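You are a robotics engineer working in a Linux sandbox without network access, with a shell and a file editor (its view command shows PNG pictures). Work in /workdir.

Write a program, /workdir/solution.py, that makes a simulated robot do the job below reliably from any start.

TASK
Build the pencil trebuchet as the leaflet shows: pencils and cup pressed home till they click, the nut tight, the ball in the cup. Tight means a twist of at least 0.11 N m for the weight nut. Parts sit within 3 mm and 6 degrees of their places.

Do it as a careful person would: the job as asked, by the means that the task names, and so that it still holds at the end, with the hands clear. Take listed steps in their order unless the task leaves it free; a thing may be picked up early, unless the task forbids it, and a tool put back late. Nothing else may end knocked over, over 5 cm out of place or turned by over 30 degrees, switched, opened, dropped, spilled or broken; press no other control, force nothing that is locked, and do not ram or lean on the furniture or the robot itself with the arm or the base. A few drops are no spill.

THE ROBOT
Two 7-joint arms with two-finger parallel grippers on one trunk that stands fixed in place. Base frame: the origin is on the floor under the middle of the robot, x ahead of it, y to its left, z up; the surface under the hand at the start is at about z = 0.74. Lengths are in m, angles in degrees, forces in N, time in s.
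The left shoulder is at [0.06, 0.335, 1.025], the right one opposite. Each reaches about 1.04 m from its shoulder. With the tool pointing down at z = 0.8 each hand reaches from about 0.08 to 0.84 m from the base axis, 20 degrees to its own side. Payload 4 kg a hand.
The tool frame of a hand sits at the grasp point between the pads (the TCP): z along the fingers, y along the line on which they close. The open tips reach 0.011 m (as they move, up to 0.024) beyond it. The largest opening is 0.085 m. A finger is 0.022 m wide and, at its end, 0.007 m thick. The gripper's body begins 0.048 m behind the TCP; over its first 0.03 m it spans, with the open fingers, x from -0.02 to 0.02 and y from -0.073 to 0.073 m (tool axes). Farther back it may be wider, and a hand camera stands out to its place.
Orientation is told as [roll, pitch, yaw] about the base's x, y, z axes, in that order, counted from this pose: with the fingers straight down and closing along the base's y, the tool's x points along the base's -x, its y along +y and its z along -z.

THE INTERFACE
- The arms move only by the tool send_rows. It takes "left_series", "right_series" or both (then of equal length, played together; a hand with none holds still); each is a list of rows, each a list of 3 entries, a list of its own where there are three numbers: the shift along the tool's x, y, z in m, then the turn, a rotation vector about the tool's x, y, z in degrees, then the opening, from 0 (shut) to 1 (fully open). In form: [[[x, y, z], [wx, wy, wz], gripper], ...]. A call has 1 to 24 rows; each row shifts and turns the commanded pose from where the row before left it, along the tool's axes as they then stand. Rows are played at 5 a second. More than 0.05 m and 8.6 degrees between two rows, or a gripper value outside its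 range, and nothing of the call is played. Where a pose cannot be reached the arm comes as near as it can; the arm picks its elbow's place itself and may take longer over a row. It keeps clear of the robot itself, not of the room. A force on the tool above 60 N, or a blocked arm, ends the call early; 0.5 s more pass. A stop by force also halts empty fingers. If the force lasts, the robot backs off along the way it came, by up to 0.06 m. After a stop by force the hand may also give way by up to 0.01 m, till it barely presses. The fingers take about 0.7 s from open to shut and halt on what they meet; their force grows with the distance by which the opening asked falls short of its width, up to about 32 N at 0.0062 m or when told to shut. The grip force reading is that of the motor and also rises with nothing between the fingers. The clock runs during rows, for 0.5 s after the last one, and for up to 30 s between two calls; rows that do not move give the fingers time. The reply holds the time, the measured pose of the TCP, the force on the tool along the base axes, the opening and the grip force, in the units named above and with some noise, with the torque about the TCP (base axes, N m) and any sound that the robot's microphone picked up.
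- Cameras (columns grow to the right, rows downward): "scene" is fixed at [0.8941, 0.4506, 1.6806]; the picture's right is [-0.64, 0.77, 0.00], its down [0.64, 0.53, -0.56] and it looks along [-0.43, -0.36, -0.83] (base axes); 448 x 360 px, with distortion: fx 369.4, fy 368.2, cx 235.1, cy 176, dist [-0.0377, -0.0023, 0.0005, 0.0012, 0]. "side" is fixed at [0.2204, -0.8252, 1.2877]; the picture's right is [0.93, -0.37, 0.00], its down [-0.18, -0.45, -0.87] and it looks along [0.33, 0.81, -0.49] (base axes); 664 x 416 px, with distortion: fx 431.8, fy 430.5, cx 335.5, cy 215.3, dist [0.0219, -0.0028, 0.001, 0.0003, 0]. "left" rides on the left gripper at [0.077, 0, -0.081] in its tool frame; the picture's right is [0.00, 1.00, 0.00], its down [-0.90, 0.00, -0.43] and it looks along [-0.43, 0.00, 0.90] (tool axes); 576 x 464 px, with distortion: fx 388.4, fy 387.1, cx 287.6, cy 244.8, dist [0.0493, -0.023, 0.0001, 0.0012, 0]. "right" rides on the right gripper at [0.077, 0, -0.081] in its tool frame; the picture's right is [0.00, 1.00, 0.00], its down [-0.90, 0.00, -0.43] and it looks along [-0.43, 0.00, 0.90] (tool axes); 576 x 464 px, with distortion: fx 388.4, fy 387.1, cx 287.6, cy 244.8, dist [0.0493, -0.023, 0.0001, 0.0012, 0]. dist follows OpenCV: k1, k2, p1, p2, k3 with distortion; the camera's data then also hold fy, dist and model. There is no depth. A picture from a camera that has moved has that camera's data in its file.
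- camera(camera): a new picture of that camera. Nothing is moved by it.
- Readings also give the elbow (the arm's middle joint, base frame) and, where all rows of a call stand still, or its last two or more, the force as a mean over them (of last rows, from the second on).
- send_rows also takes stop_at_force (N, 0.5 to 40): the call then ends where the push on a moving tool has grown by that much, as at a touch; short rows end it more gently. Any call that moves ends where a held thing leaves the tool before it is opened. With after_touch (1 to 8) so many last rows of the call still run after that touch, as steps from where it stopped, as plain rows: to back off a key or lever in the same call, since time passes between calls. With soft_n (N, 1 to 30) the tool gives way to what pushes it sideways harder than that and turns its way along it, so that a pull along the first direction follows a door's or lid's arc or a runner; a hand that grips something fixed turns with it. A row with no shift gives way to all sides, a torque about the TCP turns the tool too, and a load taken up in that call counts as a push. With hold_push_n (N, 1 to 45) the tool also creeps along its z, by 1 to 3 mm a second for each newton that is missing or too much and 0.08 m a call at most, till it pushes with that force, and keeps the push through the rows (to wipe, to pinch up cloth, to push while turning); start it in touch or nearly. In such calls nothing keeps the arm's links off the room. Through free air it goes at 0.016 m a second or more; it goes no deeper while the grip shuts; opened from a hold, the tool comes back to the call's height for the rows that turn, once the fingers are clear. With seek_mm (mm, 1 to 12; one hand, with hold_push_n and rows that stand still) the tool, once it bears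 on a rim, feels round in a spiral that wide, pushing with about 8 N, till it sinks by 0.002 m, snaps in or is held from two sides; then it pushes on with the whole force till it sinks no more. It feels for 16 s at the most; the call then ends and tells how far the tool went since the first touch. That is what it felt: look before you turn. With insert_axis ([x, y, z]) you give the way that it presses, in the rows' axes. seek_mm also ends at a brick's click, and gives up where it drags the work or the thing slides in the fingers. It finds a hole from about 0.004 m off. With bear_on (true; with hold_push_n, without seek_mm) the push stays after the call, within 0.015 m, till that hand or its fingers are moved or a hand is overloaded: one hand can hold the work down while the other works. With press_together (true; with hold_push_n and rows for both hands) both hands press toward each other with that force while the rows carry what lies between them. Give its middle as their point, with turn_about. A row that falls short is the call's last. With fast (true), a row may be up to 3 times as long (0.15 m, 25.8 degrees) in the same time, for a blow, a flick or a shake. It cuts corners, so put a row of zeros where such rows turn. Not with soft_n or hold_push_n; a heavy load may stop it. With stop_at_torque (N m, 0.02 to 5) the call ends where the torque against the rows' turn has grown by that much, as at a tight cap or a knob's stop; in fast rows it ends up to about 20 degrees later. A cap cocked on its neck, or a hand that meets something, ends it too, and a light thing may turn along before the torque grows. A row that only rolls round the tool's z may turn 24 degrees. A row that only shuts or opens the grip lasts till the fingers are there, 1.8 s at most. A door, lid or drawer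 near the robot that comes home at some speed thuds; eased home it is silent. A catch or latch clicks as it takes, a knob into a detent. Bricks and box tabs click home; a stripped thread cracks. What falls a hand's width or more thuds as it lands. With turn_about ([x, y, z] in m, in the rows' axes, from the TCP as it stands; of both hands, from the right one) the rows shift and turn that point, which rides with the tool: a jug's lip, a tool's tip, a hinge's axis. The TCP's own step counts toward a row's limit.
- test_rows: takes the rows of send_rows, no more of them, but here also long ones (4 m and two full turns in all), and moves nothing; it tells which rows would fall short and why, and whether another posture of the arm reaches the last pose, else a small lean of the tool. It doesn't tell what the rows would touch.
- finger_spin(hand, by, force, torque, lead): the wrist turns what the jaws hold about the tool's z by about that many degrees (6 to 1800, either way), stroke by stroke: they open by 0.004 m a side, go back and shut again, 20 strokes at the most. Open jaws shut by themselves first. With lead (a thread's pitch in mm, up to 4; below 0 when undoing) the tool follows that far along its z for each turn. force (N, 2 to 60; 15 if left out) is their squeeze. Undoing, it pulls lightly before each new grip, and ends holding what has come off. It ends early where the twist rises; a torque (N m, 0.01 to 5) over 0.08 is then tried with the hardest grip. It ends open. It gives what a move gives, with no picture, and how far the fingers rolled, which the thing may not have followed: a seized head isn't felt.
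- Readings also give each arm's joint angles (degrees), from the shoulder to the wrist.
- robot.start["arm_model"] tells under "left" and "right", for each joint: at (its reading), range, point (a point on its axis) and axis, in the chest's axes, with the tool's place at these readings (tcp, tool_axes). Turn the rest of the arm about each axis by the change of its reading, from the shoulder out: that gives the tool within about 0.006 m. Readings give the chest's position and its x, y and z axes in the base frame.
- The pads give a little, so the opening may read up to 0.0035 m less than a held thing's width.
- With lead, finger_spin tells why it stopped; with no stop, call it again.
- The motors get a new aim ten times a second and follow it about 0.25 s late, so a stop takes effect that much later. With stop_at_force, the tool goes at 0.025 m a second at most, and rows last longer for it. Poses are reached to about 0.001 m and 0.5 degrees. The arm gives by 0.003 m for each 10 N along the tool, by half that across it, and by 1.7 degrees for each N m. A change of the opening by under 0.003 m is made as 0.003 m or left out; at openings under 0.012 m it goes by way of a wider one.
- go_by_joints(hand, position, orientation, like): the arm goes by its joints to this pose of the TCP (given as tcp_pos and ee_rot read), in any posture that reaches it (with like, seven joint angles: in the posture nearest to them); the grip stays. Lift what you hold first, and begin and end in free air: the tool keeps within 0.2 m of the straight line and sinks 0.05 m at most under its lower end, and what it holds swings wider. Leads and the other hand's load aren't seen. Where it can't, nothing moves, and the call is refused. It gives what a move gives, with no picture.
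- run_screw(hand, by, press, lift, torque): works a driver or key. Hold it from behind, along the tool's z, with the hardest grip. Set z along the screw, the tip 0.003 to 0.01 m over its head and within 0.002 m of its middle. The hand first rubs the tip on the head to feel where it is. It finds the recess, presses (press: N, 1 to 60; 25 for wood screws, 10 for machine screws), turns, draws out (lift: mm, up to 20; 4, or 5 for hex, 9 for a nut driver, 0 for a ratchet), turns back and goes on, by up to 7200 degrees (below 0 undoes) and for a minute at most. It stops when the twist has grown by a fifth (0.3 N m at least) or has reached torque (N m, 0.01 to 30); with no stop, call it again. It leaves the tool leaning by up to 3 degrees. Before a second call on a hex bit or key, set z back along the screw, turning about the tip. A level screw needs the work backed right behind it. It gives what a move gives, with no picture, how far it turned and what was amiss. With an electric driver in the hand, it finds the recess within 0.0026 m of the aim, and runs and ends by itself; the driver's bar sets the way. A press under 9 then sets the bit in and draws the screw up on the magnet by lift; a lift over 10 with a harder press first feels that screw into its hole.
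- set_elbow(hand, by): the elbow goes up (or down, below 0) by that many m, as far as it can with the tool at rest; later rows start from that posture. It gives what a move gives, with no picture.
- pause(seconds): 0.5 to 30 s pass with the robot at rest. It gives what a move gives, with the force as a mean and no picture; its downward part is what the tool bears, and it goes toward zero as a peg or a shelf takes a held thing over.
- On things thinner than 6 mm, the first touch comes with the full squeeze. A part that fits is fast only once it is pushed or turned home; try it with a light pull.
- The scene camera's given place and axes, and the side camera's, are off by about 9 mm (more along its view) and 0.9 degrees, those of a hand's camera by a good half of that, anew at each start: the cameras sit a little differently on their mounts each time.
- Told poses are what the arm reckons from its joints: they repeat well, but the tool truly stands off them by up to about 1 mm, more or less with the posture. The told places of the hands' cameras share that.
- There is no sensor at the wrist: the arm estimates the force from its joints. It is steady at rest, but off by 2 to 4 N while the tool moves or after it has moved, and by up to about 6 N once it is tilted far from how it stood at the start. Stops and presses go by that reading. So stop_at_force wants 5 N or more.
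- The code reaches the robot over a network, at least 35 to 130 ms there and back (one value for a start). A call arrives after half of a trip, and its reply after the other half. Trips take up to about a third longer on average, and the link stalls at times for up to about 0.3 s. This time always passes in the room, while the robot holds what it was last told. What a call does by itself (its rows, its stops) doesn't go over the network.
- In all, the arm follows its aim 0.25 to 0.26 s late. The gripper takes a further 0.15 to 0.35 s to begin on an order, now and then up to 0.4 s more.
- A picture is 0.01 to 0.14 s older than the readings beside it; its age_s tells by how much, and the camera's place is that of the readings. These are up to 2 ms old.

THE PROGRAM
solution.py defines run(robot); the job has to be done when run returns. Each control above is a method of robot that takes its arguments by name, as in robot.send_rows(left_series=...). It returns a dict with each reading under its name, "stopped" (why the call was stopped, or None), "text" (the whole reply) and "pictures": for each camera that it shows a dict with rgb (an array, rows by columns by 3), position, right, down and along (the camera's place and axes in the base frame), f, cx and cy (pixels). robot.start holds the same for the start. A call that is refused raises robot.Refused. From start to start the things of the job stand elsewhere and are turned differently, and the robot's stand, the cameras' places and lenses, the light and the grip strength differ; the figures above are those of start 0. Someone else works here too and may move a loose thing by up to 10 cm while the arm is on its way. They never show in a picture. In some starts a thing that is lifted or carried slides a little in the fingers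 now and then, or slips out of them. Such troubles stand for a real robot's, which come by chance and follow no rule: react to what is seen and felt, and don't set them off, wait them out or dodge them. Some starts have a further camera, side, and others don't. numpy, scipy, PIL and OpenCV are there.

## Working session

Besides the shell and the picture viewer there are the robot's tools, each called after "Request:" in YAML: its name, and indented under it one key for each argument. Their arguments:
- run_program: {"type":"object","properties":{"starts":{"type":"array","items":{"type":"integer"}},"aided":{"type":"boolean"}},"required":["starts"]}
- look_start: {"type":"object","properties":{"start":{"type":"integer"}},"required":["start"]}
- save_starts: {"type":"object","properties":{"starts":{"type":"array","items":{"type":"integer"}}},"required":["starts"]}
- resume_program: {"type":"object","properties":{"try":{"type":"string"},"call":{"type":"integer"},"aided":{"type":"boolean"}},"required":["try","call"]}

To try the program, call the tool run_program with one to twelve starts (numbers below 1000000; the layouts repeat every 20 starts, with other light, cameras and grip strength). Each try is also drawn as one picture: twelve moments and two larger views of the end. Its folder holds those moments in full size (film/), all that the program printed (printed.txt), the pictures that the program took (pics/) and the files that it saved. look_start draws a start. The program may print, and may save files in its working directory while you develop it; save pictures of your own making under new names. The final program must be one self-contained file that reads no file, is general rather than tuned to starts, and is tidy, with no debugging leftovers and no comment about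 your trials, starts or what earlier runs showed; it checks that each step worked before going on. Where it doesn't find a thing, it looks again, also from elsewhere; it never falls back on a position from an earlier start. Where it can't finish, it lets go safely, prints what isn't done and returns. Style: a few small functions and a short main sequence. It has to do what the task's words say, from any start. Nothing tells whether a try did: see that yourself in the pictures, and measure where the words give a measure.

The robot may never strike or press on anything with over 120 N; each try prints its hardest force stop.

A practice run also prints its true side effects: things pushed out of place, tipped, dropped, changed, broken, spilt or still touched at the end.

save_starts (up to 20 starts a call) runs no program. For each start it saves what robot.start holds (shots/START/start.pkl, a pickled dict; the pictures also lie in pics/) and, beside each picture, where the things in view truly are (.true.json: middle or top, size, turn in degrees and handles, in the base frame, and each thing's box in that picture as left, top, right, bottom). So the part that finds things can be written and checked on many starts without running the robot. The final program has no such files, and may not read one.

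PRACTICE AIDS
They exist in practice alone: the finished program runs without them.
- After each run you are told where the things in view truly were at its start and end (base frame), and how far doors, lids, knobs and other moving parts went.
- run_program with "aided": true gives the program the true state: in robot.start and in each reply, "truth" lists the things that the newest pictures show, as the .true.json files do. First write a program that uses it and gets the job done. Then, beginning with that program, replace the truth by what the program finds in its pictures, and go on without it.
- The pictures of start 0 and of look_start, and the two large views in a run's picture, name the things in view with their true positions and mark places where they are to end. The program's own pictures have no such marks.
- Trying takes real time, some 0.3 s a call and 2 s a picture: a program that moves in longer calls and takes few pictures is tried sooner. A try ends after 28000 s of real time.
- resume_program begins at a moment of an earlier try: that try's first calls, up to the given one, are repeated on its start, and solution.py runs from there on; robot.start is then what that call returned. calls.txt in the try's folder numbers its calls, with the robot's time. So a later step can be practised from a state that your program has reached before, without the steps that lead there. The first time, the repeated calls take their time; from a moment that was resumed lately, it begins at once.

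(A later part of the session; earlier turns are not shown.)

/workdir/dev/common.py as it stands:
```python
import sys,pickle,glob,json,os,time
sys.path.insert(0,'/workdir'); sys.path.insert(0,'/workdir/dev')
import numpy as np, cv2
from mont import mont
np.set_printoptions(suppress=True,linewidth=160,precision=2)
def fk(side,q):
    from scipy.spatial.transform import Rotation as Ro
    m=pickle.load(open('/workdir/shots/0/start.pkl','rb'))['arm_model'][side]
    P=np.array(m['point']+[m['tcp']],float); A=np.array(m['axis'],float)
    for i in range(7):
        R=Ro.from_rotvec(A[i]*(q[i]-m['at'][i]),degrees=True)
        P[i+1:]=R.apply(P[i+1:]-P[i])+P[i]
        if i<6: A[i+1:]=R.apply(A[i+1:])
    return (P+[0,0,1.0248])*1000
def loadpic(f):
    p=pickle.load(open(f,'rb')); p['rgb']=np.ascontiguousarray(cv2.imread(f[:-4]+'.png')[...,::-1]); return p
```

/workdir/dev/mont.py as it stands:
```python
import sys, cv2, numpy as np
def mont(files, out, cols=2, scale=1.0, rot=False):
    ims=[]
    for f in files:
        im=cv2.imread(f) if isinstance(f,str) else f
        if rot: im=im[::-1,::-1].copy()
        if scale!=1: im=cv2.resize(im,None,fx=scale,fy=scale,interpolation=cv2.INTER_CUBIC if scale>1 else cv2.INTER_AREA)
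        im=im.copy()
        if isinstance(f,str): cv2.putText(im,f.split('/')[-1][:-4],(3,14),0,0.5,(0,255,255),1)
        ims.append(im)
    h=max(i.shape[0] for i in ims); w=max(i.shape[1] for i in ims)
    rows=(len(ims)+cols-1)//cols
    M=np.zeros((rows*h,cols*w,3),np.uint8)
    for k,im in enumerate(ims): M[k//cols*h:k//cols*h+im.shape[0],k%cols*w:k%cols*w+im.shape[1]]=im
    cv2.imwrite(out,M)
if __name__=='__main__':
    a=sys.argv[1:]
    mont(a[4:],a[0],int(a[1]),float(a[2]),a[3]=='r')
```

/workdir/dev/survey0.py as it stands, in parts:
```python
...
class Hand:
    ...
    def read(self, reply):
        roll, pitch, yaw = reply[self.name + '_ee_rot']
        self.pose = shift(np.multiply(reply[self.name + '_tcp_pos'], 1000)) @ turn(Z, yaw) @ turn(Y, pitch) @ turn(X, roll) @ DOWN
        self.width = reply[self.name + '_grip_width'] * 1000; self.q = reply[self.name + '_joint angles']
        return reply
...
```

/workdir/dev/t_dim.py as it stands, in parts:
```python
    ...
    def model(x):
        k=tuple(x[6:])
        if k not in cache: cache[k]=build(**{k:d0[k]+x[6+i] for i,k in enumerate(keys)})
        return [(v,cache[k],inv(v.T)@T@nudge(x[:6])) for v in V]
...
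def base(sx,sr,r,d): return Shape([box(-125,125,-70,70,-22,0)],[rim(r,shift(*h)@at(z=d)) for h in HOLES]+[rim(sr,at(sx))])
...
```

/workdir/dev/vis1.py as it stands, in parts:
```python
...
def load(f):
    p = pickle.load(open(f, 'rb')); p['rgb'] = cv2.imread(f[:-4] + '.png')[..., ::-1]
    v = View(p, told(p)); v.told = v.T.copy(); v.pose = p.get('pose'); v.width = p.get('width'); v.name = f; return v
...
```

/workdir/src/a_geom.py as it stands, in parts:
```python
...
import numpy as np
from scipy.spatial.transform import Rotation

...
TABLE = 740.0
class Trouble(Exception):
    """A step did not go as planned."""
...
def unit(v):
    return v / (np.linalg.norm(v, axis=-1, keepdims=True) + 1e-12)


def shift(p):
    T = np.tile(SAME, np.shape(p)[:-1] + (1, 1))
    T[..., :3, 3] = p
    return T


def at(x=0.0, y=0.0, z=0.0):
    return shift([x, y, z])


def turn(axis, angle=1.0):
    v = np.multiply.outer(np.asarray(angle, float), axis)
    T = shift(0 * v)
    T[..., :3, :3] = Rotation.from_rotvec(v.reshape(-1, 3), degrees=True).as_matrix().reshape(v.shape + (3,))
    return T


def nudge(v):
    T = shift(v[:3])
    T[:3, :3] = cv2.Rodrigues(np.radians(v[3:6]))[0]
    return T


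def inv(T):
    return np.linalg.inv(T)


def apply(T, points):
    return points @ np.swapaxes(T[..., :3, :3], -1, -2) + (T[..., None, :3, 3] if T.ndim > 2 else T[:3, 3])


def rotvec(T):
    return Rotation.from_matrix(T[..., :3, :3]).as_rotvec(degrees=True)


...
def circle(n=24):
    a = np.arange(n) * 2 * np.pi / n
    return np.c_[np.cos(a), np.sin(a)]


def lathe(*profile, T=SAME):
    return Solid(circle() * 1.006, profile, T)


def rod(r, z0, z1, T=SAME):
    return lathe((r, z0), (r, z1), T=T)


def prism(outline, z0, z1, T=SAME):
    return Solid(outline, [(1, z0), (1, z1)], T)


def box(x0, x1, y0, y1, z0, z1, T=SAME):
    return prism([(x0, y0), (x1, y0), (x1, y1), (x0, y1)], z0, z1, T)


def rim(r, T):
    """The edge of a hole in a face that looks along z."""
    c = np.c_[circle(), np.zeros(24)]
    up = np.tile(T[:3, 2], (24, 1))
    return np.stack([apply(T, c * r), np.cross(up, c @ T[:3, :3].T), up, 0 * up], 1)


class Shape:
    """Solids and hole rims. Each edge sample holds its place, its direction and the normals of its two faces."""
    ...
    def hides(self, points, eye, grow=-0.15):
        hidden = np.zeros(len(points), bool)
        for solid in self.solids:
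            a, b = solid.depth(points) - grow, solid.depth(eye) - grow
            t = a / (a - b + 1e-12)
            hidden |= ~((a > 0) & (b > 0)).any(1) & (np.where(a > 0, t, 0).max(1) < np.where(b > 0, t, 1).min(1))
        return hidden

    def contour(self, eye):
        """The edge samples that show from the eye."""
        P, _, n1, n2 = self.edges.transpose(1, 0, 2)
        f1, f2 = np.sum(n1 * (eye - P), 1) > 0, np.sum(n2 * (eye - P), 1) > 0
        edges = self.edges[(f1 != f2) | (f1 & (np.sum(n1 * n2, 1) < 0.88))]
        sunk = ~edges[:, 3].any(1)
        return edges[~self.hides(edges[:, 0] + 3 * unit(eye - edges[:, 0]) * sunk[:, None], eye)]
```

```bash
cd /workdir/dev; cat > t_ik.py <<'EOF'
from common import *
sys.path.insert(0,'/workdir/src')
from a_geom import *
log,am=pickle.load(open('/workdir/runs/012_start22/log.pkl','rb')); m=am['right']
P0=np.array(m['point'])*1000+[0,0,1024.8]; A0=np.array(m['axis']); T0=shift(np.array(m['tcp'])*1000+[0,0,1024.8]); T0[:3,:3]=np.array(m['tool_axes']).T
def FK(q):
    M=np.eye(4); P=[];A=[]
    for i in range(7):
        P.append(apply(M,P0[i])); A.append(M[:3,:3]@A0[i])
        M=M@shift(P0[i])@nudge(np.r_[0,0,0,A0[i]*(q[i]-m['at'][i])])@shift(-P0[i])
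    T=M@T0; P=np.array(P);A=np.array(A)
    return T,np.vstack([np.cross(A,T[:3,3]-P).T/1000,A.T]),P
def swivel(P):
    u=unit(P[5]-P[1]); e=P[3]-P[1]; e=e-u*(e@u); t=unit(Z-u*u[2]); return np.degrees(np.arctan2(np.cross(t,e)@u,t@e))
if __name__=='__main__':
  prev=None
  for i,(tag,aim,pose,q) in enumerate(log):
    if q is None: prev=None; continue
    q=np.array(q); T,J,P=FK(q)
    s=''
    if prev is not None:
        Tm,Jm,_=FK((q+prev)/2); n=np.linalg.svd(Jm)[2][-1]; n*=np.sign(n[2]); s=f'null {n@(q-prev):.2f} |dq| {np.linalg.norm(q-prev):.1f} n {n.round(1)}'
    if i<60 or tag!='row' or prev is None: print(i,tag,q.round().astype(int),'sw',round(swivel(P)),s)
    prev=q
EOF
python3 t_ik.py
```

```text
0 start [ 23  23 -15  71   6  87 142] sw 8 
1 row [ 26  22 -14  75   8  83 134] sw 7 null -0.12 |dq| 10.1 n [ 0.5 -0.1  0.8  0.  -0.3 -0.   0.3]
2 row [ 28  22 -12  78  10  80 126] sw 6 null -0.16 |dq| 9.8 n [ 0.5 -0.1  0.8  0.  -0.3 -0.   0.3]
3 row [ 31  22 -11  81  12  76 118] sw 5 null -0.23 |dq| 10.5 n [ 0.5 -0.1  0.8  0.  -0.3 -0.   0.3]
4 row [ 31  22 -10  81  11  76 111] sw 5 null -0.20 |dq| 6.9 n [ 0.5 -0.1  0.8  0.  -0.3 -0.1  0.3]
5 row [ 31  21  -8  82   9  77 105] sw 4 null -0.18 |dq| 6.3 n [ 0.5 -0.1  0.8  0.  -0.3 -0.   0.3]
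6 row [31 21 -7 82  8 77 99] sw 4 null -0.22 |dq| 6.8 n [ 0.5 -0.   0.8  0.  -0.3 -0.   0.3]
7 row [31 20 -6 83  6 77 92] sw 3 null -0.18 |dq| 6.8 n [ 0.5 -0.   0.8  0.  -0.3 -0.   0.3]
8 row [31 20 -5 83  5 77 86] sw 3 null -0.19 |dq| 6.4 n [ 0.5 -0.   0.8  0.  -0.3 -0.   0.2]
9 row [31 19 -4 83  3 78 80] sw 2 null -0.19 |dq| 6.7 n [ 0.5 -0.   0.8  0.  -0.3 -0.   0.2]
10 row [31 19 -2 84  2 78 73] sw 1 null -0.22 |dq| 7.1 n [ 0.5 -0.   0.8  0.  -0.3 -0.   0.2]
11 row [31 18 -1 84  1 78 67] sw 1 null -0.16 |dq| 6.5 n [ 0.5 -0.   0.8  0.  -0.3 -0.   0.2]
12 row [31 18  0 85 -1 78 60] sw 0 null -0.24 |dq| 6.6 n [ 0.5 -0.   0.8  0.  -0.2  0.   0.2]
13 row [31 18  1 85 -2 79 54] sw 0 null -0.11 |dq| 6.9 n [ 0.5 -0.   0.8  0.  -0.2  0.   0.2]
14 row [31 18  3 86 -3 79 48] sw -1 null -0.24 |dq| 6.5 n [ 0.6 -0.   0.8  0.  -0.2  0.   0.2]
15 row [32 17  4 86 -4 79 41] sw -1 null -0.23 |dq| 6.8 n [ 0.6 -0.   0.8  0.  -0.2  0.   0.2]
16 row [32 17  5 86 -6 80 35] sw -1 null -0.12 |dq| 6.5 n [ 0.6 -0.   0.8  0.  -0.2  0.   0.2]
17 row [32 17  6 87 -7 80 28] sw -2 null -0.25 |dq| 7.1 n [ 0.6 -0.   0.8  0.  -0.2  0.   0.2]
18 row [34 16 10 87 -9 81 22] sw -3 null 3.11 |dq| 7.2 n [ 0.6  0.   0.8  0.  -0.2  0.   0.2]
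19 row [ 34  16  11  88 -10  82  16] sw -4 null -0.26 |dq| 6.6 n [ 0.6  0.   0.8  0.  -0.2  0.   0.2]
20 row [ 34  16  12  88 -11  82   9] sw -4 null -0.21 |dq| 6.9 n [ 0.6  0.   0.8  0.  -0.2  0.   0.2]
21 row [ 34  16  13  88 -12  83   3] sw -4 null -0.23 |dq| 6.4 n [ 0.6  0.   0.8  0.  -0.2  0.   0.2]
22 row [ 34  16  15  89 -12  84  -4] sw -5 null -0.19 |dq| 7.0 n [ 0.6  0.   0.8  0.  -0.2  0.   0.2]
23 row [ 34  16  16  89 -14  84 -10] sw -5 null -0.19 |dq| 6.4 n [ 0.6  0.   0.8  0.  -0.2  0.   0.2]
24 row [ 34  15  17  89 -14  85 -17] sw -5 null -0.22 |dq| 7.1 n [ 0.6  0.   0.8  0.  -0.2  0.1  0.2]
25 row [ 34  15  18  90 -15  85 -23] sw -6 null -0.13 |dq| 6.6 n [ 0.6  0.   0.8  0.  -0.2  0.1  0.2]
26 row [ 34  15  20  90 -16  86 -29] sw -6 null -0.17 |dq| 6.6 n [ 0.6  0.   0.8  0.  -0.2  0.1  0.2]
27 row [ 33  14  21  92 -15  88 -34] sw -6 null -0.25 |dq| 5.5 n [ 0.6  0.   0.8  0.  -0.2  0.1  0.2]
28 row [ 32  13  23  92 -13  89 -38] sw -6 null -0.33 |dq| 5.7 n [ 0.6  0.   0.8  0.  -0.1  0.   0.2]
29 row [ 31  12  25  93 -11  91 -42] sw -6 null -0.17 |dq| 5.3 n [ 0.6  0.   0.8  0.  -0.1  0.   0.2]
30 row [ 30  11  27  93  -9  92 -46] sw -7 null -0.29 |dq| 5.6 n [ 0.6  0.   0.8  0.  -0.1  0.   0.2]
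31 row [ 28  11  29  94  -7  93 -50] sw -7 null -0.28 |dq| 4.8 n [ 0.6  0.   0.8  0.  -0.1  0.   0.2]
32 row [ 27  10  31  94  -5  94 -54] sw -7 null -0.24 |dq| 5.4 n [ 0.6  0.   0.8  0.  -0.1  0.   0.2]
33 row [ 25  10  32  94  -2  95 -58] sw -7 null -0.34 |dq| 5.1 n [ 0.6  0.   0.8  0.  -0.1  0.   0.2]
34 row [ 24  10  34  94   0  96 -61] sw -7 null -0.26 |dq| 4.9 n [ 0.6  0.   0.8  0.  -0.1  0.   0.2]
35 row [ 25  10  40  94   1  96 -64] sw -9 null 4.72 |dq| 6.7 n [ 0.6  0.1  0.8  0.  -0.1 -0.   0.2]
36 row [ 24  10  39  94   1  95 -55] sw -8 null -0.25 |dq| 8.8 n [ 0.6  0.1  0.8  0.  -0.1 -0.   0.2]
37 row [ 22  10  38  94   1  94 -47] sw -8 null -0.23 |dq| 8.2 n [ 0.6  0.1  0.8  0.  -0.1 -0.   0.2]
38 row [ 21   9  37  94   0  93 -39] sw -8 null -0.21 |dq| 8.5 n [ 0.6  0.1  0.8  0.  -0.1 -0.   0.2]
39 row [ 19   9  36  93   0  92 -31] sw -7 null -0.13 |dq| 8.6 n [ 0.6  0.   0.8  0.  -0.1  0.   0.2]
40 row [ 18   8  36  94   0  90 -22] sw -7 null -0.18 |dq| 8.8 n [ 0.6  0.   0.8  0.  -0.1  0.   0.2]
41 row [ 16   8  35  94  -1  89 -14] sw -6 null -0.30 |dq| 8.6 n [ 0.6  0.   0.8  0.  -0.1  0.   0.1]
42 row [15  8 34 93 -2 88 -5] sw -6 null -0.17 |dq| 9.1 n [ 0.6  0.   0.8  0.  -0.1  0.   0.1]
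43 row [14  8 33 93 -2 87  3] sw -6 null -0.21 |dq| 8.4 n [ 0.6  0.   0.8  0.  -0.1  0.   0.1]
44 row [12  8 33 94 -3 86 12] sw -6 null -0.21 |dq| 9.0 n [ 0.6  0.   0.8  0.  -0.1  0.   0.1]
45 row [11  7 32 94 -4 84 20] sw -6 null -0.21 |dq| 8.4 n [ 0.6  0.   0.8  0.  -0.1  0.   0.1]
46 row [ 9  7 32 94 -4 83 29] sw -5 null -0.24 |dq| 8.9 n [ 0.6  0.   0.8  0.  -0.1  0.   0.1]
47 row [ 8  7 31 94 -6 82 38] sw -5 null -0.19 |dq| 9.3 n [ 0.6  0.   0.8  0.  -0.1  0.   0.1]
48 row [ 7  7 30 94 -6 80 46] sw -5 null -0.21 |dq| 8.9 n [ 0.6  0.   0.8  0.  -0.1  0.   0.1]
49 row [ 5  7 30 94 -7 80 55] sw -5 null -0.19 |dq| 8.9 n [ 0.6  0.   0.8  0.  -0.1  0.   0.1]
50 row [ 4  7 29 95 -8 78 64] sw -5 null -0.17 |dq| 9.3 n [ 0.6  0.   0.7  0.  -0.1  0.   0.1]
51 row [ 2  7 29 95 -9 77 72] sw -4 null -0.24 |dq| 8.9 n [ 0.6  0.   0.7  0.  -0.1  0.   0.1]
52 row [  1   7  28  95 -10  75  81] sw -4 null -0.22 |dq| 9.2 n [ 0.6  0.   0.7  0.  -0.1  0.   0.1]
53 row [  0   7  28  96 -12  74  91] sw -4 null -0.20 |dq| 9.6 n [ 0.6  0.   0.7  0.  -0.1  0.   0.1]
54 row [ -2   7  27  96 -13  73 100] sw -4 null -0.10 |dq| 9.4 n [ 0.6  0.   0.7  0.  -0.1  0.   0.1]
55 row [ -3   7  27  96 -14  71 108] sw -4 null -0.22 |dq| 8.8 n [ 0.6  0.   0.7  0.  -0.1  0.   0.1]
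56 row [ -4   7  26  96 -16  70 118] sw -4 null -0.20 |dq| 10.3 n [ 0.6  0.   0.7  0.  -0.1  0.   0.1]
57 row [ -6   7  26  97 -17  69 127] sw -4 null -0.15 |dq| 9.3 n [ 0.6  0.   0.7  0.  -0.1  0.   0.1]
58 row [ -7   7  25  97 -19  68 137] sw -4 null -0.14 |dq| 9.8 n [ 0.6  0.   0.7  0.  -0.1  0.   0.1]
59 still [ -7   7  25  97 -18  68 136] sw -4 null -0.02 |dq| 0.1 n [ 0.6  0.   0.7  0.  -0.1  0.   0.1]
136 still [  8  13  53  90 -10  97 176] sw -15 null 0.21 |dq| 0.4 n [ 0.5  0.1  0.8  0.  -0.1  0.   0.3]
137 elbow [-26  10   9  89  -4  96 165] sw -2 null -57.24 |dq| 57.2 n [ 0.6  0.   0.8  0.  -0.1  0.   0.2]
189 row [  32   33    2   58   14   86 -122] sw 0 
199 row [-13  27  12  65 -10  81 -97] sw -6 
200 still [-12  27  12  65  -9  81 -98] sw -6 null 0.06 |dq| 0.4 n [ 0.4  0.   0.8  0.  -0.4  0.   0.3]
208 row [   3   16   21   87   -6   68 -160] sw -7 
241 row [ 11  -7  -4 111  -8  76  68] sw -1 
259 row [ 15  24  10  70  -8  75 -62] sw -4 
272 row [  -4   42   27   49  -32   94 -129] sw -19 
273 still [  -4   42   27   49  -32   94 -129] sw -19 null 0.03 |dq| 0.2 n [ 0.3  0.1  0.8  0.  -0.5  0.1  0.2]
274 elbow [ -10   41   12   49  -22   92 -134] sw -8 null -19.37 |dq| 19.4 n [ 0.3  0.   0.8  0.  -0.5  0.1  0.2]
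290 row [-22  20 -10  80   4  73 -16] sw 5 
299 row [ 12  20 -17  77   3  80 -76] sw 8 
308 row [-21  -1   5 108  -3  81 -40] sw 0 
329 row [  4  31 -24  63  14  72  68] sw 15 
330 still [  4  30 -24  63  14  72  68] sw 15 null -0.05 |dq| 0.5 n [ 0.4 -0.1  0.7  0.  -0.5 -0.1  0.3]
344 row [ -8  31  -7  70 -12  90  -3] sw 5 
357 row [  4  30 -31  71   8  95  64] sw 18 
364 row [-15  29 -32  74  27  68 107] sw 18 
372 row [-44 -19 -19 124 -23  62 158] sw -14 
373 still [-44 -19 -20 123 -23  63 157] sw -14 null 0.11 |dq| 0.8 n [ 0.8  0.1  0.5  0.   0.2 -0.1 -0.4]
374 elbow [-44 -19 -20 123 -23  63 157] sw -14 null 0.00 |dq| 0.0 n [ 0.8  0.1  0.5  0.   0.2 -0.1 -0.4]
399 row [  5  37 -23  56   9 107 -92] sw 17 
405 row [  21   10  -35   91   12   78 -108] sw 8 
```

```bash
cd /workdir/src && cat > b_parts.py <<'EOF'


# ---------------------------------------------------------------- the things of the job

HOLES = np.array([[5.0 + 24 * i, 42 * j, 0] for i in (-1, 1) for j in (-1, 1)])
SOCKET = np.array([75.0, 0, 0])
STUD, PEG = at(70), at(-149)
ACROSS = turn(X, 90)
RACK = [at(115, y) for y in (-78, -26, 26, 78)]
PEAK = [(4, 25.4), (19.6, 25.4), (11, 38.5), (7.5, 38.5), (4, 31.6)]

SHAPES = {
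    'base': Shape([box(-125, 125, -70, 70, -22, 0)],
                  [rim(4, shift(hole - Z)) for hole in HOLES] + [rim(14.6, shift(SOCKET))]),
    'left tray': Shape([box(-150, 150, -110, 110, -9, 0), box(100, 130, -100, 100, 0, 26)]
                       + [rod(3.4, 0, 11.4, at(-65) @ slot) for slot in RACK]
                       + [box(-84.5, 6, y - 4, y + 4, 0, 8.4) for y in (5, 55)]),
    'right tray': Shape([box(-150, 150, -110, 110, -9, 0), box(55, 65, 43, 75, 0, 11), box(-65, -55, 43, 75, 0, 15),
                         rod(10.5, 0, 4, at(-95, -5)), rod(17.3, 0, 4.3, at(110, -70))]),
    'leaflet': Shape([box(0, 297, -210, 210, -2, 0, at(z=5) @ turn(Y, -55))]),
    'pencil': Shape([lathe((3.5, 0), (3.6, 173.5), (2.4, 175))]),
    'grip': Shape([rod(7.9, -17, 17)], [rim(4.5, side @ at(z=17)) for side in turn(X, [0, 180])]),
    'brace': Shape([box(-55, 55, -10, 10, -5.5, 5.5)],
                   [rim(4.4, side @ at(x, 0, 4.4)) for side in turn(X, [0, 180]) for x in (-42, 42)]),
    'block': Shape([box(-35, 35, -9, 9, 0, 25.4)] + [prism(PEAK, -9, 9, side @ ACROSS) for side in turn(Z, [0, 180])],
                   [rim(5.7, at(x) @ turn(X, 180)) for x in (-24, 24)]),
    'prop': Shape([lathe((13.8, 0), (13.8, 10), (7.6, 14.2)), rod(5.6, 14.2, 157), lathe((6.1, 157), (8.8, 163), (8.8, 171))]),
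    'arm': Shape([box(-20, 89.6, -8.8, 8.8, -5.6, 5.6), box(-158, -20, -5.8, 5.8, -2.6, 2.6), rod(3.3, -55, 55, ACROSS),
                  rod(6.9, 26.9, 31.1, ACROSS), rod(6.9, -31.1, -26.9, ACROSS),
                  rod(16.9, 5.6, 9.1, STUD), rod(2.9, 9.1, 54.4, STUD), rod(2.9, 2.6, 7.8, PEG)]),
    'weight': Shape([rod(16.7, -4.5, 4.5)], [rim(3.7, side @ at(z=3.4)) for side in turn(X, [0, 180])]),
    'nut': Shape([rod(6.8, 0, 5), rod(13, 5, 14.5)], [rim(3.3, at(z=13.8)), rim(3.3, turn(X, 180))]),
    'cup': Shape([rod(7, 0, 5), rod(15, 5, 18)], [rim(13, at(z=18))]),
    'ball': Shape([lathe(*[(11 * np.cos(a), 11 * np.sin(a)) for a in np.radians(np.arange(-80, 81, 20))])]),
}
EOF
cat > c_vision.py <<'EOF'


# ---------------------------------------------------------------- seeing

class View:
    """One picture of a hand camera, with its lens distortion taken out."""

    def __init__(self, picture, hand):
        self.f, self.centre = np.array([picture['f'], picture['fy']]), np.array([picture['cx'], picture['cy']])
        K = np.array([[self.f[0], 0, self.centre[0]], [0, self.f[1], self.centre[1]], [0, 0, 1]])
        self.size = np.array(picture['rgb'].shape[1::-1])
        maps = cv2.initUndistortRectifyMap(K, np.array(picture['dist'], float), None, K, tuple(self.size), cv2.CV_32F)
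        self.rgb = cv2.remap(np.array(picture['rgb'], np.uint8), *maps, cv2.INTER_CUBIC, borderMode=cv2.BORDER_REPLICATE)
        self.hand, self.tool, self.fingers = hand, hand.pose, fingers(hand.width)
        self.covers = []

    @property
    def pose(self):
        return self.tool @ self.hand.mount

    def pixels(self, seen):
        return seen[..., :2] / np.maximum(seen[..., 2:], 1.0) * self.f + self.centre

    def project(self, points):
        return self.pixels(apply(inv(self.pose), points))

    def on_level(self, uv, z):
        T = self.pose
        rays = np.c_[(uv - self.centre) / self.f, np.ones(len(uv))] @ T[:3, :3].T
        return T[:3, 3] + rays * ((z - T[2, 3]) / rays[:, 2])[:, None]

    def shows(self, points):
        """Which of these points lie in the picture, with no finger or other cover before them."""
        uv = self.project(points)
        shown = ((uv > 9) & (uv < self.size - 10)).all(1)
        for shape, T in [(self.fingers, self.tool)] + self.covers:
            shown[shown] = ~shape.hides(apply(inv(T), points[shown]), (inv(T) @ self.pose)[:3, 3], 0.8)
        return shown

    def outline(self, shape, T):
        """The edge points that a shape would show, their pixels and their normals in the picture."""
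        edges = shape.contour((inv(T) @ self.pose)[:3, 3])
        edges = edges[self.shows(apply(T, edges[:, 0]))]
        uv = self.project(apply(T, edges[:, 0]))
        along = unit(self.project(apply(T, edges[:, 0] + 0.1 * edges[:, 1])) - uv)
        return edges[:, 0], uv, along[:, ::-1] * [1, -1]

    def match(self, shape, T, reach):
        """Looks across the outline for the picture's edges: points, found pixels, normals and weights."""
        points, uv, normals = self.outline(shape, T)
        if not len(points):
            return points, uv, normals, np.zeros(0)
        steps = np.arange(-reach - 2, reach + 2.1, 0.5)
        along = normals[:, None, ::-1] * [1, -1]
        line, image = uv[:, None] + steps[:, None] * normals[:, None], self.rgb.astype(np.float32)
        colour = sum(cv2.remap(image, (line + k * along).astype(np.float32), None, cv2.INTER_CUBIC) for k in (-1, 0, 1))
        colour = cv2.GaussianBlur(colour / 3, (7, 1), 1.3)
        slope = np.linalg.norm(colour[:, 2:] - colour[:, :-2], axis=2)
        before, here, after, steps = slope[:, :-2], slope[:, 1:-1], slope[:, 2:], steps[2:-2]
        peak = (here >= before) & (here > after)
        best = np.arange(len(uv)), np.argmax(peak * np.sqrt(here) * np.exp(-0.5 * (steps / reach) ** 2), 1)
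        a, b, c = before[best], here[best], after[best]
        offset = steps[best[1]] + 0.25 * np.clip((a - c) / (a - 2 * b + c - 1e-6), -1, 1)
        return points, uv + offset[:, None] * normals, normals, np.clip((b - 2) / 8, 0, 1) * peak[best]

    def grain(self, blur):
        """The picture's edges as complex numbers of twice their direction, so that their sign drops out."""
        image = cv2.GaussianBlur(self.rgb.astype(np.float32), (0, 0), 0.6 + 0.3 * blur)
        g = cv2.Sobel(image, -1, 1, 0, scale=1 / 8) + 1j * cv2.Sobel(image, -1, 0, 1, scale=1 / 8)
        g = (g * g).sum(2)
        g = np.pad(g / (np.abs(g) + 25), 1)
        return cv2.GaussianBlur(g.real, (0, 0), 0.7 * blur) + 1j * cv2.GaussianBlur(g.imag, (0, 0), 0.7 * blur)

    def scan(self, grain, shape, T, offsets, count=60):
        """How well the outline meets the picture's edges when the shape is shifted by each offset."""
        edges = shape.contour((inv(T) @ self.pose)[:3, 3])
        edges = edges[np.linspace(0, len(edges) - 1, count).astype(int)]
        M = inv(self.pose)
        seen = apply(M @ T, edges[:, 0])
        along = unit(self.pixels(apply(M @ T, edges[:, 0] + edges[:, 1])) - self.pixels(seen)) @ [1, -1j]
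        uv = self.pixels(seen.astype(np.float32) + (offsets @ M[:3, :3].T).astype(np.float32)[:, None])
        u, v = np.clip(uv + 1.5, 0, self.size + 1).astype(int).transpose(2, 0, 1)
        return -(grain[v, u] @ along ** 2).real / count


def grid(half_x, half_y, step):
    x, y = np.meshgrid(np.arange(-half_x, half_x + 0.1, step), np.arange(-half_y, half_y + 0.1, step))
    return np.c_[x.ravel(), y.ravel(), np.zeros(x.size)]


def fit(model, spread, reaches=(6, 4, 3, 2, 2)):
    """Finds the values x, within about their spread, for which model(x), a list of (view, shape, pose),
    lies on the pictures' edges. Also tells which share of the outlines then meets an edge."""
    spread = np.array(spread, float)
    x, eye = np.zeros(len(spread)), np.eye(len(spread))
    for reach in reaches:
        matches = [view.match(shape, T, reach) for view, shape, T in model(x * spread)]
        weights = np.concatenate([m[3] for m in matches])

        def misfit(values):
            return np.concatenate([np.sum((view.project(apply(T, points)) - uv) * normals, 1)
                                   for (view, _, T), (points, uv, normals, _) in zip(model(values * spread), matches)])

        r = misfit(x)
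        J = np.stack([(misfit(x + 1e-4 * e) - r) / 1e-4 for e in eye], 1)
        step = 0 * x
        for _ in range(6):
            w = 0.25 * weights / (1 + ((r + J @ step) / (0.3 * reach)) ** 2)
            step = -np.linalg.solve(J.T * w @ J + eye, J.T * w @ r + x)
        x += step
    return x * spread, np.sum(weights * np.exp(-(r + J @ step) ** 2)) / (len(r) + 5)


def refine(views, shape, T, spread, reaches=(6, 4, 3, 2, 2)):
    """A better pose for a shape, with its spread given along and about the base axes, and the fit's merit."""
    def moved(x):
        return shift(T[:3, 3]) @ nudge(x) @ shift(-T[:3, 3]) @ T

    x, merit = fit(lambda x: [(view, shape, moved(x)) for view in views], spread, reaches)
    return moved(x), merit


def dark_spots(view):
    grey = cv2.GaussianBlur(view.rgb.astype(np.float32).sum(2), (0, 0), 0.8)
    around = cv2.morphologyEx(grey, cv2.MORPH_CLOSE, np.ones((31, 31), np.uint8))
    _, _, stats, centres = cv2.connectedComponentsWithStats((grey < 0.6 * around).astype(np.uint8))
    w, h, area = stats[:, 2:].T
    return centres[(area > 12) & (area < 700) & (area > 0.55 * w * h) & (w < 2 * h) & (h < 2 * w)]


def tip(width):
    """How far the finger tips reach beyond the TCP."""
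    return np.sqrt(57.15 ** 2 - (width / 2 - 5.5) ** 2) - 32.55


def fingers(width):
    w, t = width / 2, tip(width)
    parts = [(-11, 11, w, w + 7.5, t - 38, t), (-11, 11, w + 7, w + 14, t - 60, t - 5), (-17, 17, w + 2, 75, -70, t - 38)]
    return Shape([box(*part, side) for part in parts for side in turn(Z, [0, 180])])
EOF
cat > /workdir/dev/off.py <<'EOF'
from common import *
import types
def build(*names):
    m=types.ModuleType('S'); src=''.join(open(f'/workdir/src/{n}.py').read() for n in names)
    open('/tmp/S_%d.py'%os.getpid(),'w').write(src); exec(compile(src,'/tmp/S_%d.py'%os.getpid(),'exec'),m.__dict__); return m
class FakeHand:
    def __init__(s,name,mount): s.name=name; s.mount=mount
def views(S,run,tag='',hands=None,mm=1):
    M=S.at(77,0,-81)@S.turn(S.Y,-25.4)@S.turn(S.Z,90)
    hands=hands or {n:FakeHand(n,M) for n in('left','right')}; V=[]
    for f in sorted(glob.glob(f'/workdir/runs/{run}/{tag}*.pkl')):
        if not os.path.exists(f[:-4]+'.png'): continue
        p=loadpic(f); h=hands[p['hand']]; h.pose=p['pose'].copy(); h.pose[:3,3]*=mm; h.width=p['width']*mm; v=S.View(p,h); v.name=os.path.basename(f)[:-4]; V.append(v)
    return V,hands
def draw(S,v,items,scale=2,crop=None,text=None):
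    im=cv2.resize(v.rgb[...,::-1],None,fx=scale,fy=scale,interpolation=cv2.INTER_CUBIC); al=[]
    for sh,T,*name in items:
        _,uv,_=v.outline(sh,T); al.append(uv)
        for p in (uv+.5)*scale-.5: cv2.circle(im,tuple(np.round(p*16).astype(int)),10,(255,0,255),-1,cv2.LINE_AA,4)
        if name and len(uv): cv2.putText(im,name[0],tuple((uv.max(0)*scale).astype(int)),0,0.45,(0,0,255),1)
    if crop:
        al=np.concatenate(al); c=((al.min(0)+al.max(0))/2*scale).astype(int) if len(al) else np.array([0,0])
        im=cv2.copyMakeBorder(im,crop,crop,crop,crop,0)[c[1]+crop//2:c[1]+crop//2+crop,c[0]+crop//2:c[0]+crop//2+crop].copy()
    if text: cv2.putText(im,text,(3,14),0,0.5,(0,255,255),1)
    return im
def truth(run): return pickle.load(open(f'/workdir/runs/{run}/truth.pkl','rb'))
EOF
cd /workdir; python3 dev/mont.py pics/m1.png 4 0.75 n runs/011_start30/survey_*.png
```

```text
(no output)
```

View /workdir/pics/m1.png

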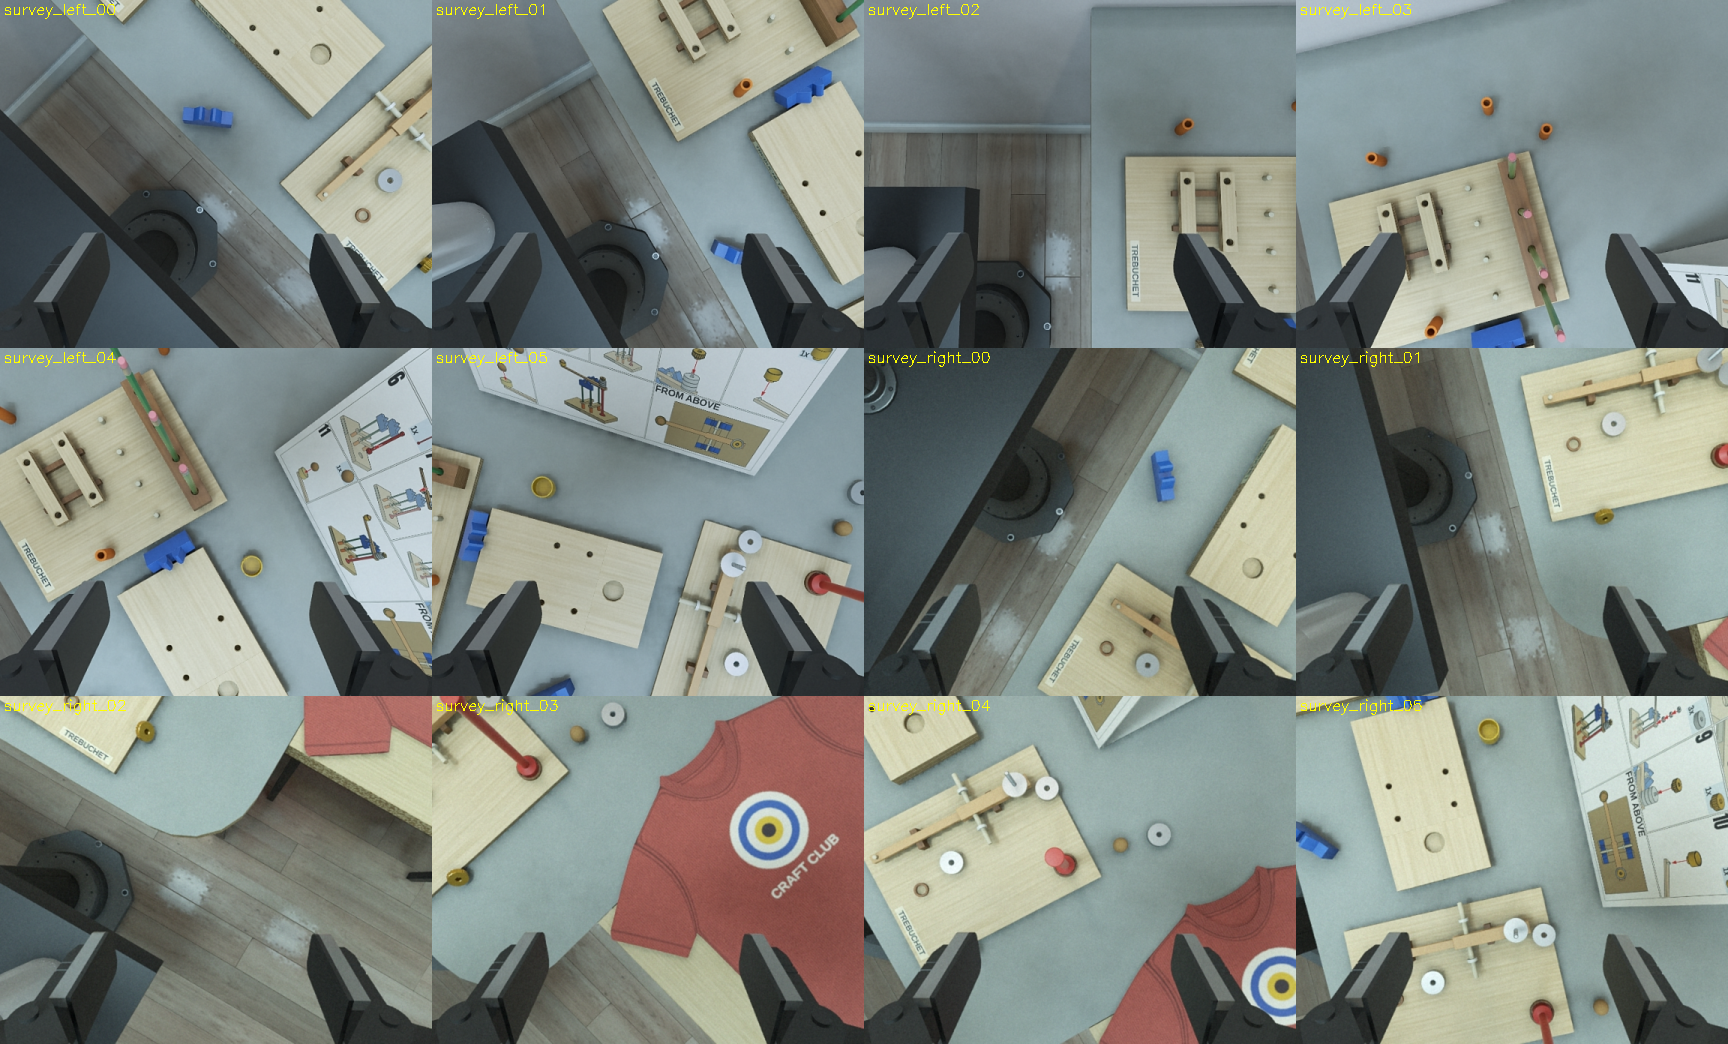

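```bash
cd /workdir/src && cat > d_find.py <<'EOF'


def find_base(view):
    """The base's pose from its four dark holes, or None."""
    spots = view.on_level(dark_spots(view), TABLE + 22)
    gaps = np.linalg.norm(spots[:, None] - spots, axis=2)
    best = (0.3, None)
    for a, b in zip(*np.nonzero(abs(gaps - 48) < 4)):
        T = shift(spots[a]) @ turn(Z, np.degrees(np.arctan2(*(spots[b] - spots[a])[1::-1]))) @ shift(-HOLES[0])
        if np.linalg.norm(apply(T, HOLES)[:, None] - spots, axis=2).min(1).max() < 7:
            T, merit = refine([view], SHAPES['base'], T, [4, 4, 8, 0.7, 0.7, 3], (4, 3, 2))
            best = max(best, (merit, T), key=lambda found: found[0])
    return best[1]


def calibrate(hand, views, base):
    """Sets the hand's camera mount from views of the base's holes, and returns the base's pose."""
    sightings = []
    for view in views:
        spots = dark_spots(view)
        gaps = np.linalg.norm(apply(base, HOLES)[:, None] - view.on_level(spots, base[2, 3]), axis=2)
        if len(spots):
            sightings += [(view, HOLES[i] - Z, spots[gap.argmin()]) for i, gap in enumerate(gaps) if gap.min() < 22]
    if len(sightings) < 14:
        raise Trouble("the base's holes were not seen well enough")
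    mount, level = hand.mount, flat(base)

    def misfit(x):
        hand.mount, T = mount @ nudge(x[:6]), level @ nudge(np.r_[x[6:9], 0, 0, x[9]])
        return np.concatenate([view.project(apply(T, hole)) - uv for view, hole, uv in sightings] + [x[:6] / 20])

    x = least_squares(misfit, np.zeros(10), loss='soft_l1', f_scale=0.5).x
    hand.rms = np.sqrt(np.mean(misfit(x)[:-6] ** 2)); hand.cal = x
    return level @ nudge(np.r_[x[6:9], 0, 0, x[9]])


def flat(T):
    """The pose, set level."""
    return shift(T[:3, 3]) @ turn(Z, np.degrees(np.arctan2(T[1, 0], T[0, 0])))


def find_fixture(views, shape, guess, half_x, half_y):
    """Searches round a guess for a tray or the leaflet."""
    middle = apply(guess, shape.corners.mean(0))
    views = sorted(views, key=lambda view: np.linalg.norm(view.project(middle) - view.centre))[:4]
    offsets, poses = grid(half_x, half_y, 5), guess @ turn(Z, np.arange(-30, 31, 2))
    scores = 0
    for view in views:
        grain = view.grain(3)
        scores = scores + np.array([view.scan(grain, shape, T, offsets) for T in poses])
    i, j = np.unravel_index(scores.argmax(), scores.shape)
    return refine(views, shape, shift(offsets[j]) @ poses[i], [4, 4, 1, 0.1, 0.1, 2], (8, 5, 3, 2))
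EOF
sed -i 's/^from scipy.spatial.transform import Rotation/from scipy.optimize import least_squares\nfrom scipy.spatial.transform import Rotation/' a_geom.py
cd ../dev; cat > t_fix.py <<'EOF'
from off import *
S=build('a_geom','b_parts','c_vision','d_find'); I=[]; out={}
for s in (20,21,22,23,28,30,31,32,36):
    run=f'011_start{s}'; V,H=views(S,run); t0=time.time()
    sv=[v for v in V if v.name.startswith('survey')]
    B=[S.find_base(v) for v in sv]; base=[b for b in B if b is not None][0]
    tb=[t for t in truth(run) if t['name']=='trebuchet base'][0]
    line=f"{s} found {sum(b is not None for b in B)} true {np.array(tb['centre'])*1000} {tb['yaw']}"
    for n,h in H.items():
        b=S.calibrate(h,[v for v in V if v.name.startswith('cal_'+n)],base); line+=f" | {b[:3,3].round(1)} {S.rotvec(b)[2]:.1f} rms {h.rms:.2f} {h.cal[:6].round(1)}"
    print(line); t1=time.time(); W={'base':b}
    for name,g,hx,hy in [('left tray',S.at(-15,275,-13),70,70),('right tray',S.at(-15,-275,-13),70,70),('leaflet',S.at(200,20,-22),90,90)]:
        T,m=S.find_fixture(sv,S.SHAPES[name],S.shift(b[:3,3])@g,hx,hy); W[name]=T; print('   ',name,T[:3,3].round(1),S.rotvec(T)[2].round(1),round(m,2),end='')
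    print('   t',round(t1-t0,1),round(time.time()-t1,1))
    out[s]=({n:h.mount for n,h in H.items()},W)
    if s in(20,23,32): I+=[draw(S,v,[(S.SHAPES[k],T) for k,T in W.items()],1) for v in sv if v.name[-2:] in('04','05')][:3]
mont(I,'/workdir/pics/m1.png',3); pickle.dump(out,open('fix.pkl','wb'))
EOF
python3 t_fix.py
```

```text
20 found 5 true [521.  41. 751.] -89.0 | [521.3  45.5 761.8] -89.1 rms 0.19 [-1.  -1.6  4.6 -0.4  0.1  0.3] | [521.2  45.3 762. ] -88.9 rms 0.19 [  1.9   0.5 -10.1   0.2  -0.5   0.4]
    left tray [499.9 297.8 748.3] -0.1 0.7    right tray [ 499.7 -253.5  749. ] 0.0 0.66    leaflet [713.3  50.  740.5] 0.2 0.69   t 0.5 2.6
21 found 3 true [493. -14. 751.] -90.0 | [492.5  -8.9 761.9] -90.4 rms 0.18 [-0.4 -0.1  1.3  0.1 -0.4  0.4] | [491.7  -8.2 762.2] -90.7 rms 0.22 [-4.7 -3.2  3.2 -0.3  0.2  0.2]
    left tray [436.9 271.7 746.9] 0.5 0.67    right tray [ 450.  -301.4  748.6] 0.1 0.54    leaflet [712.2 -44.9 740.5] 11.7 0.5   t 0.5 2.6
22 found 3 true [415.  22. 751.] -90.0 | [415.   27.  762.1] -90.4 rms 0.17 [ 2.8  4.7 -1.7 -0.3  0.6  0.8] | [414.6  26.4 761.9] -90.0 rms 0.30 [ 0.5 -0.2 -0.2 -0.8  0.3 -0.1]
    left tray [399.4 297.1 748.1] -0.2 0.54    right tray [ 389.2 -237.3  748.3] 1.9 0.69    leaflet [614.7  16.4 739.3] 4.1 0.27   t 0.6 2.6
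23 found 3 true [565. -28. 751.] -90.0 | [564.8 -23.1 762.2] -89.7 rms 0.17 [ 0.7  3.2 -2.8 -0.2  0.  -0.1] | [565.4 -22.6 762.1] -90.3 rms 0.16 [-0.8  4.5  5.4  0.4  0.3 -0.2]
    left tray [530.  234.5 748.2] 3.2 0.57    right tray [ 551.9 -302.7  747.8] -0.2 0.48    leaflet [804.8 -67.8 740.4] 13.3 0.52   t 0.6 2.6
28 found 3 true [515. -21. 751.] -87.0 | [514.8 -17.9 762.2] -87.0 rms 0.37 [ 0.5 -1.4  2.2 -0.4  0.1  0.3] | [514.8 -16.9 761.3] -87.3 rms 0.45 [ 0.  -2.   7.  -0.1 -0.   0.6]
    left tray [501.1 248.1 747.4] -0.1 0.6    right tray [ 500.6 -304.2  747.7] 0.0 0.45    leaflet [755.1 -34.1 739.9] 1.8 0.62   t 0.5 2.7
30 found 3 true [565. 122. 751.] -90.0 | [564.6 127.  762.3] -90.0 rms 0.18 [ 2.1  3.1 -7.4  0.3  0.2 -0.2] | [566.  126.8 761.8] -89.8 rms 0.21 [  2.4  -1.  -11.9  -0.   -0.3  -0.7]
    left tray [549.7 398.3 748.7] 0.1 0.7    right tray [ 544.9 -156.3  747.7] -1.9 0.56    leaflet [787.6 104.8 740.3] -2.0 0.65   t 0.5 2.6
31 found 3 true [530.  -7. 751.] -89.0 | [530.2  -1.4 761.8] -88.5 rms 0.18 [-1.2  3.  12.3 -0.5  0.2  0.1] | [528.7  -1.4 762.4] -88.6 rms 0.29 [-3.5 -2.5 -6.6 -0.4  0.  -0.2]
    left tray [499.5 248.5 749.4] 0.0 0.69    right tray [ 487.6 -309.2  749.1] -0.0 0.62    leaflet [718.7  18.5 740.5] -9.9 0.45   t 0.6 2.6
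32 found 2 true [501. -65. 751.] -85.0 | [501.6 -70.1 762. ] 94.2 rms 0.22 [ 3.6 -2.7  5.3 -0.3 -0.2  0.9] | [501.7 -70.2 762. ] 95.3 rms 0.19 [-2.3 -1.   2.8 -0.4 -0.3 -0.2]
    left tray [500.7 199.  748.3] 0.4 0.31    right tray [ 506.8 -350.9  748.5] -1.7 0.62    leaflet [ 756.3 -122.6  740.4] 12.8 0.48   t 0.3 1.8
36 found 4 true [534.  75. 751.] -94.0 | [533.9  79.8 762. ] -94.0 rms 0.16 [ 4.5  0.9 -1.5 -0.1  0.1 -0. ] | [533.9  79.8 762. ] -94.6 rms 0.25 [ 3.  -4.  -7.  -0.3 -0.2  1.5]
    left tray [500.6 349.1 749.2] -0.1 0.48    right tray [ 500.4 -203.   748.5] 0.4 0.36    leaflet [724.5  83.7 739.4] -0.3 0.49   t 0.3 1.8
```

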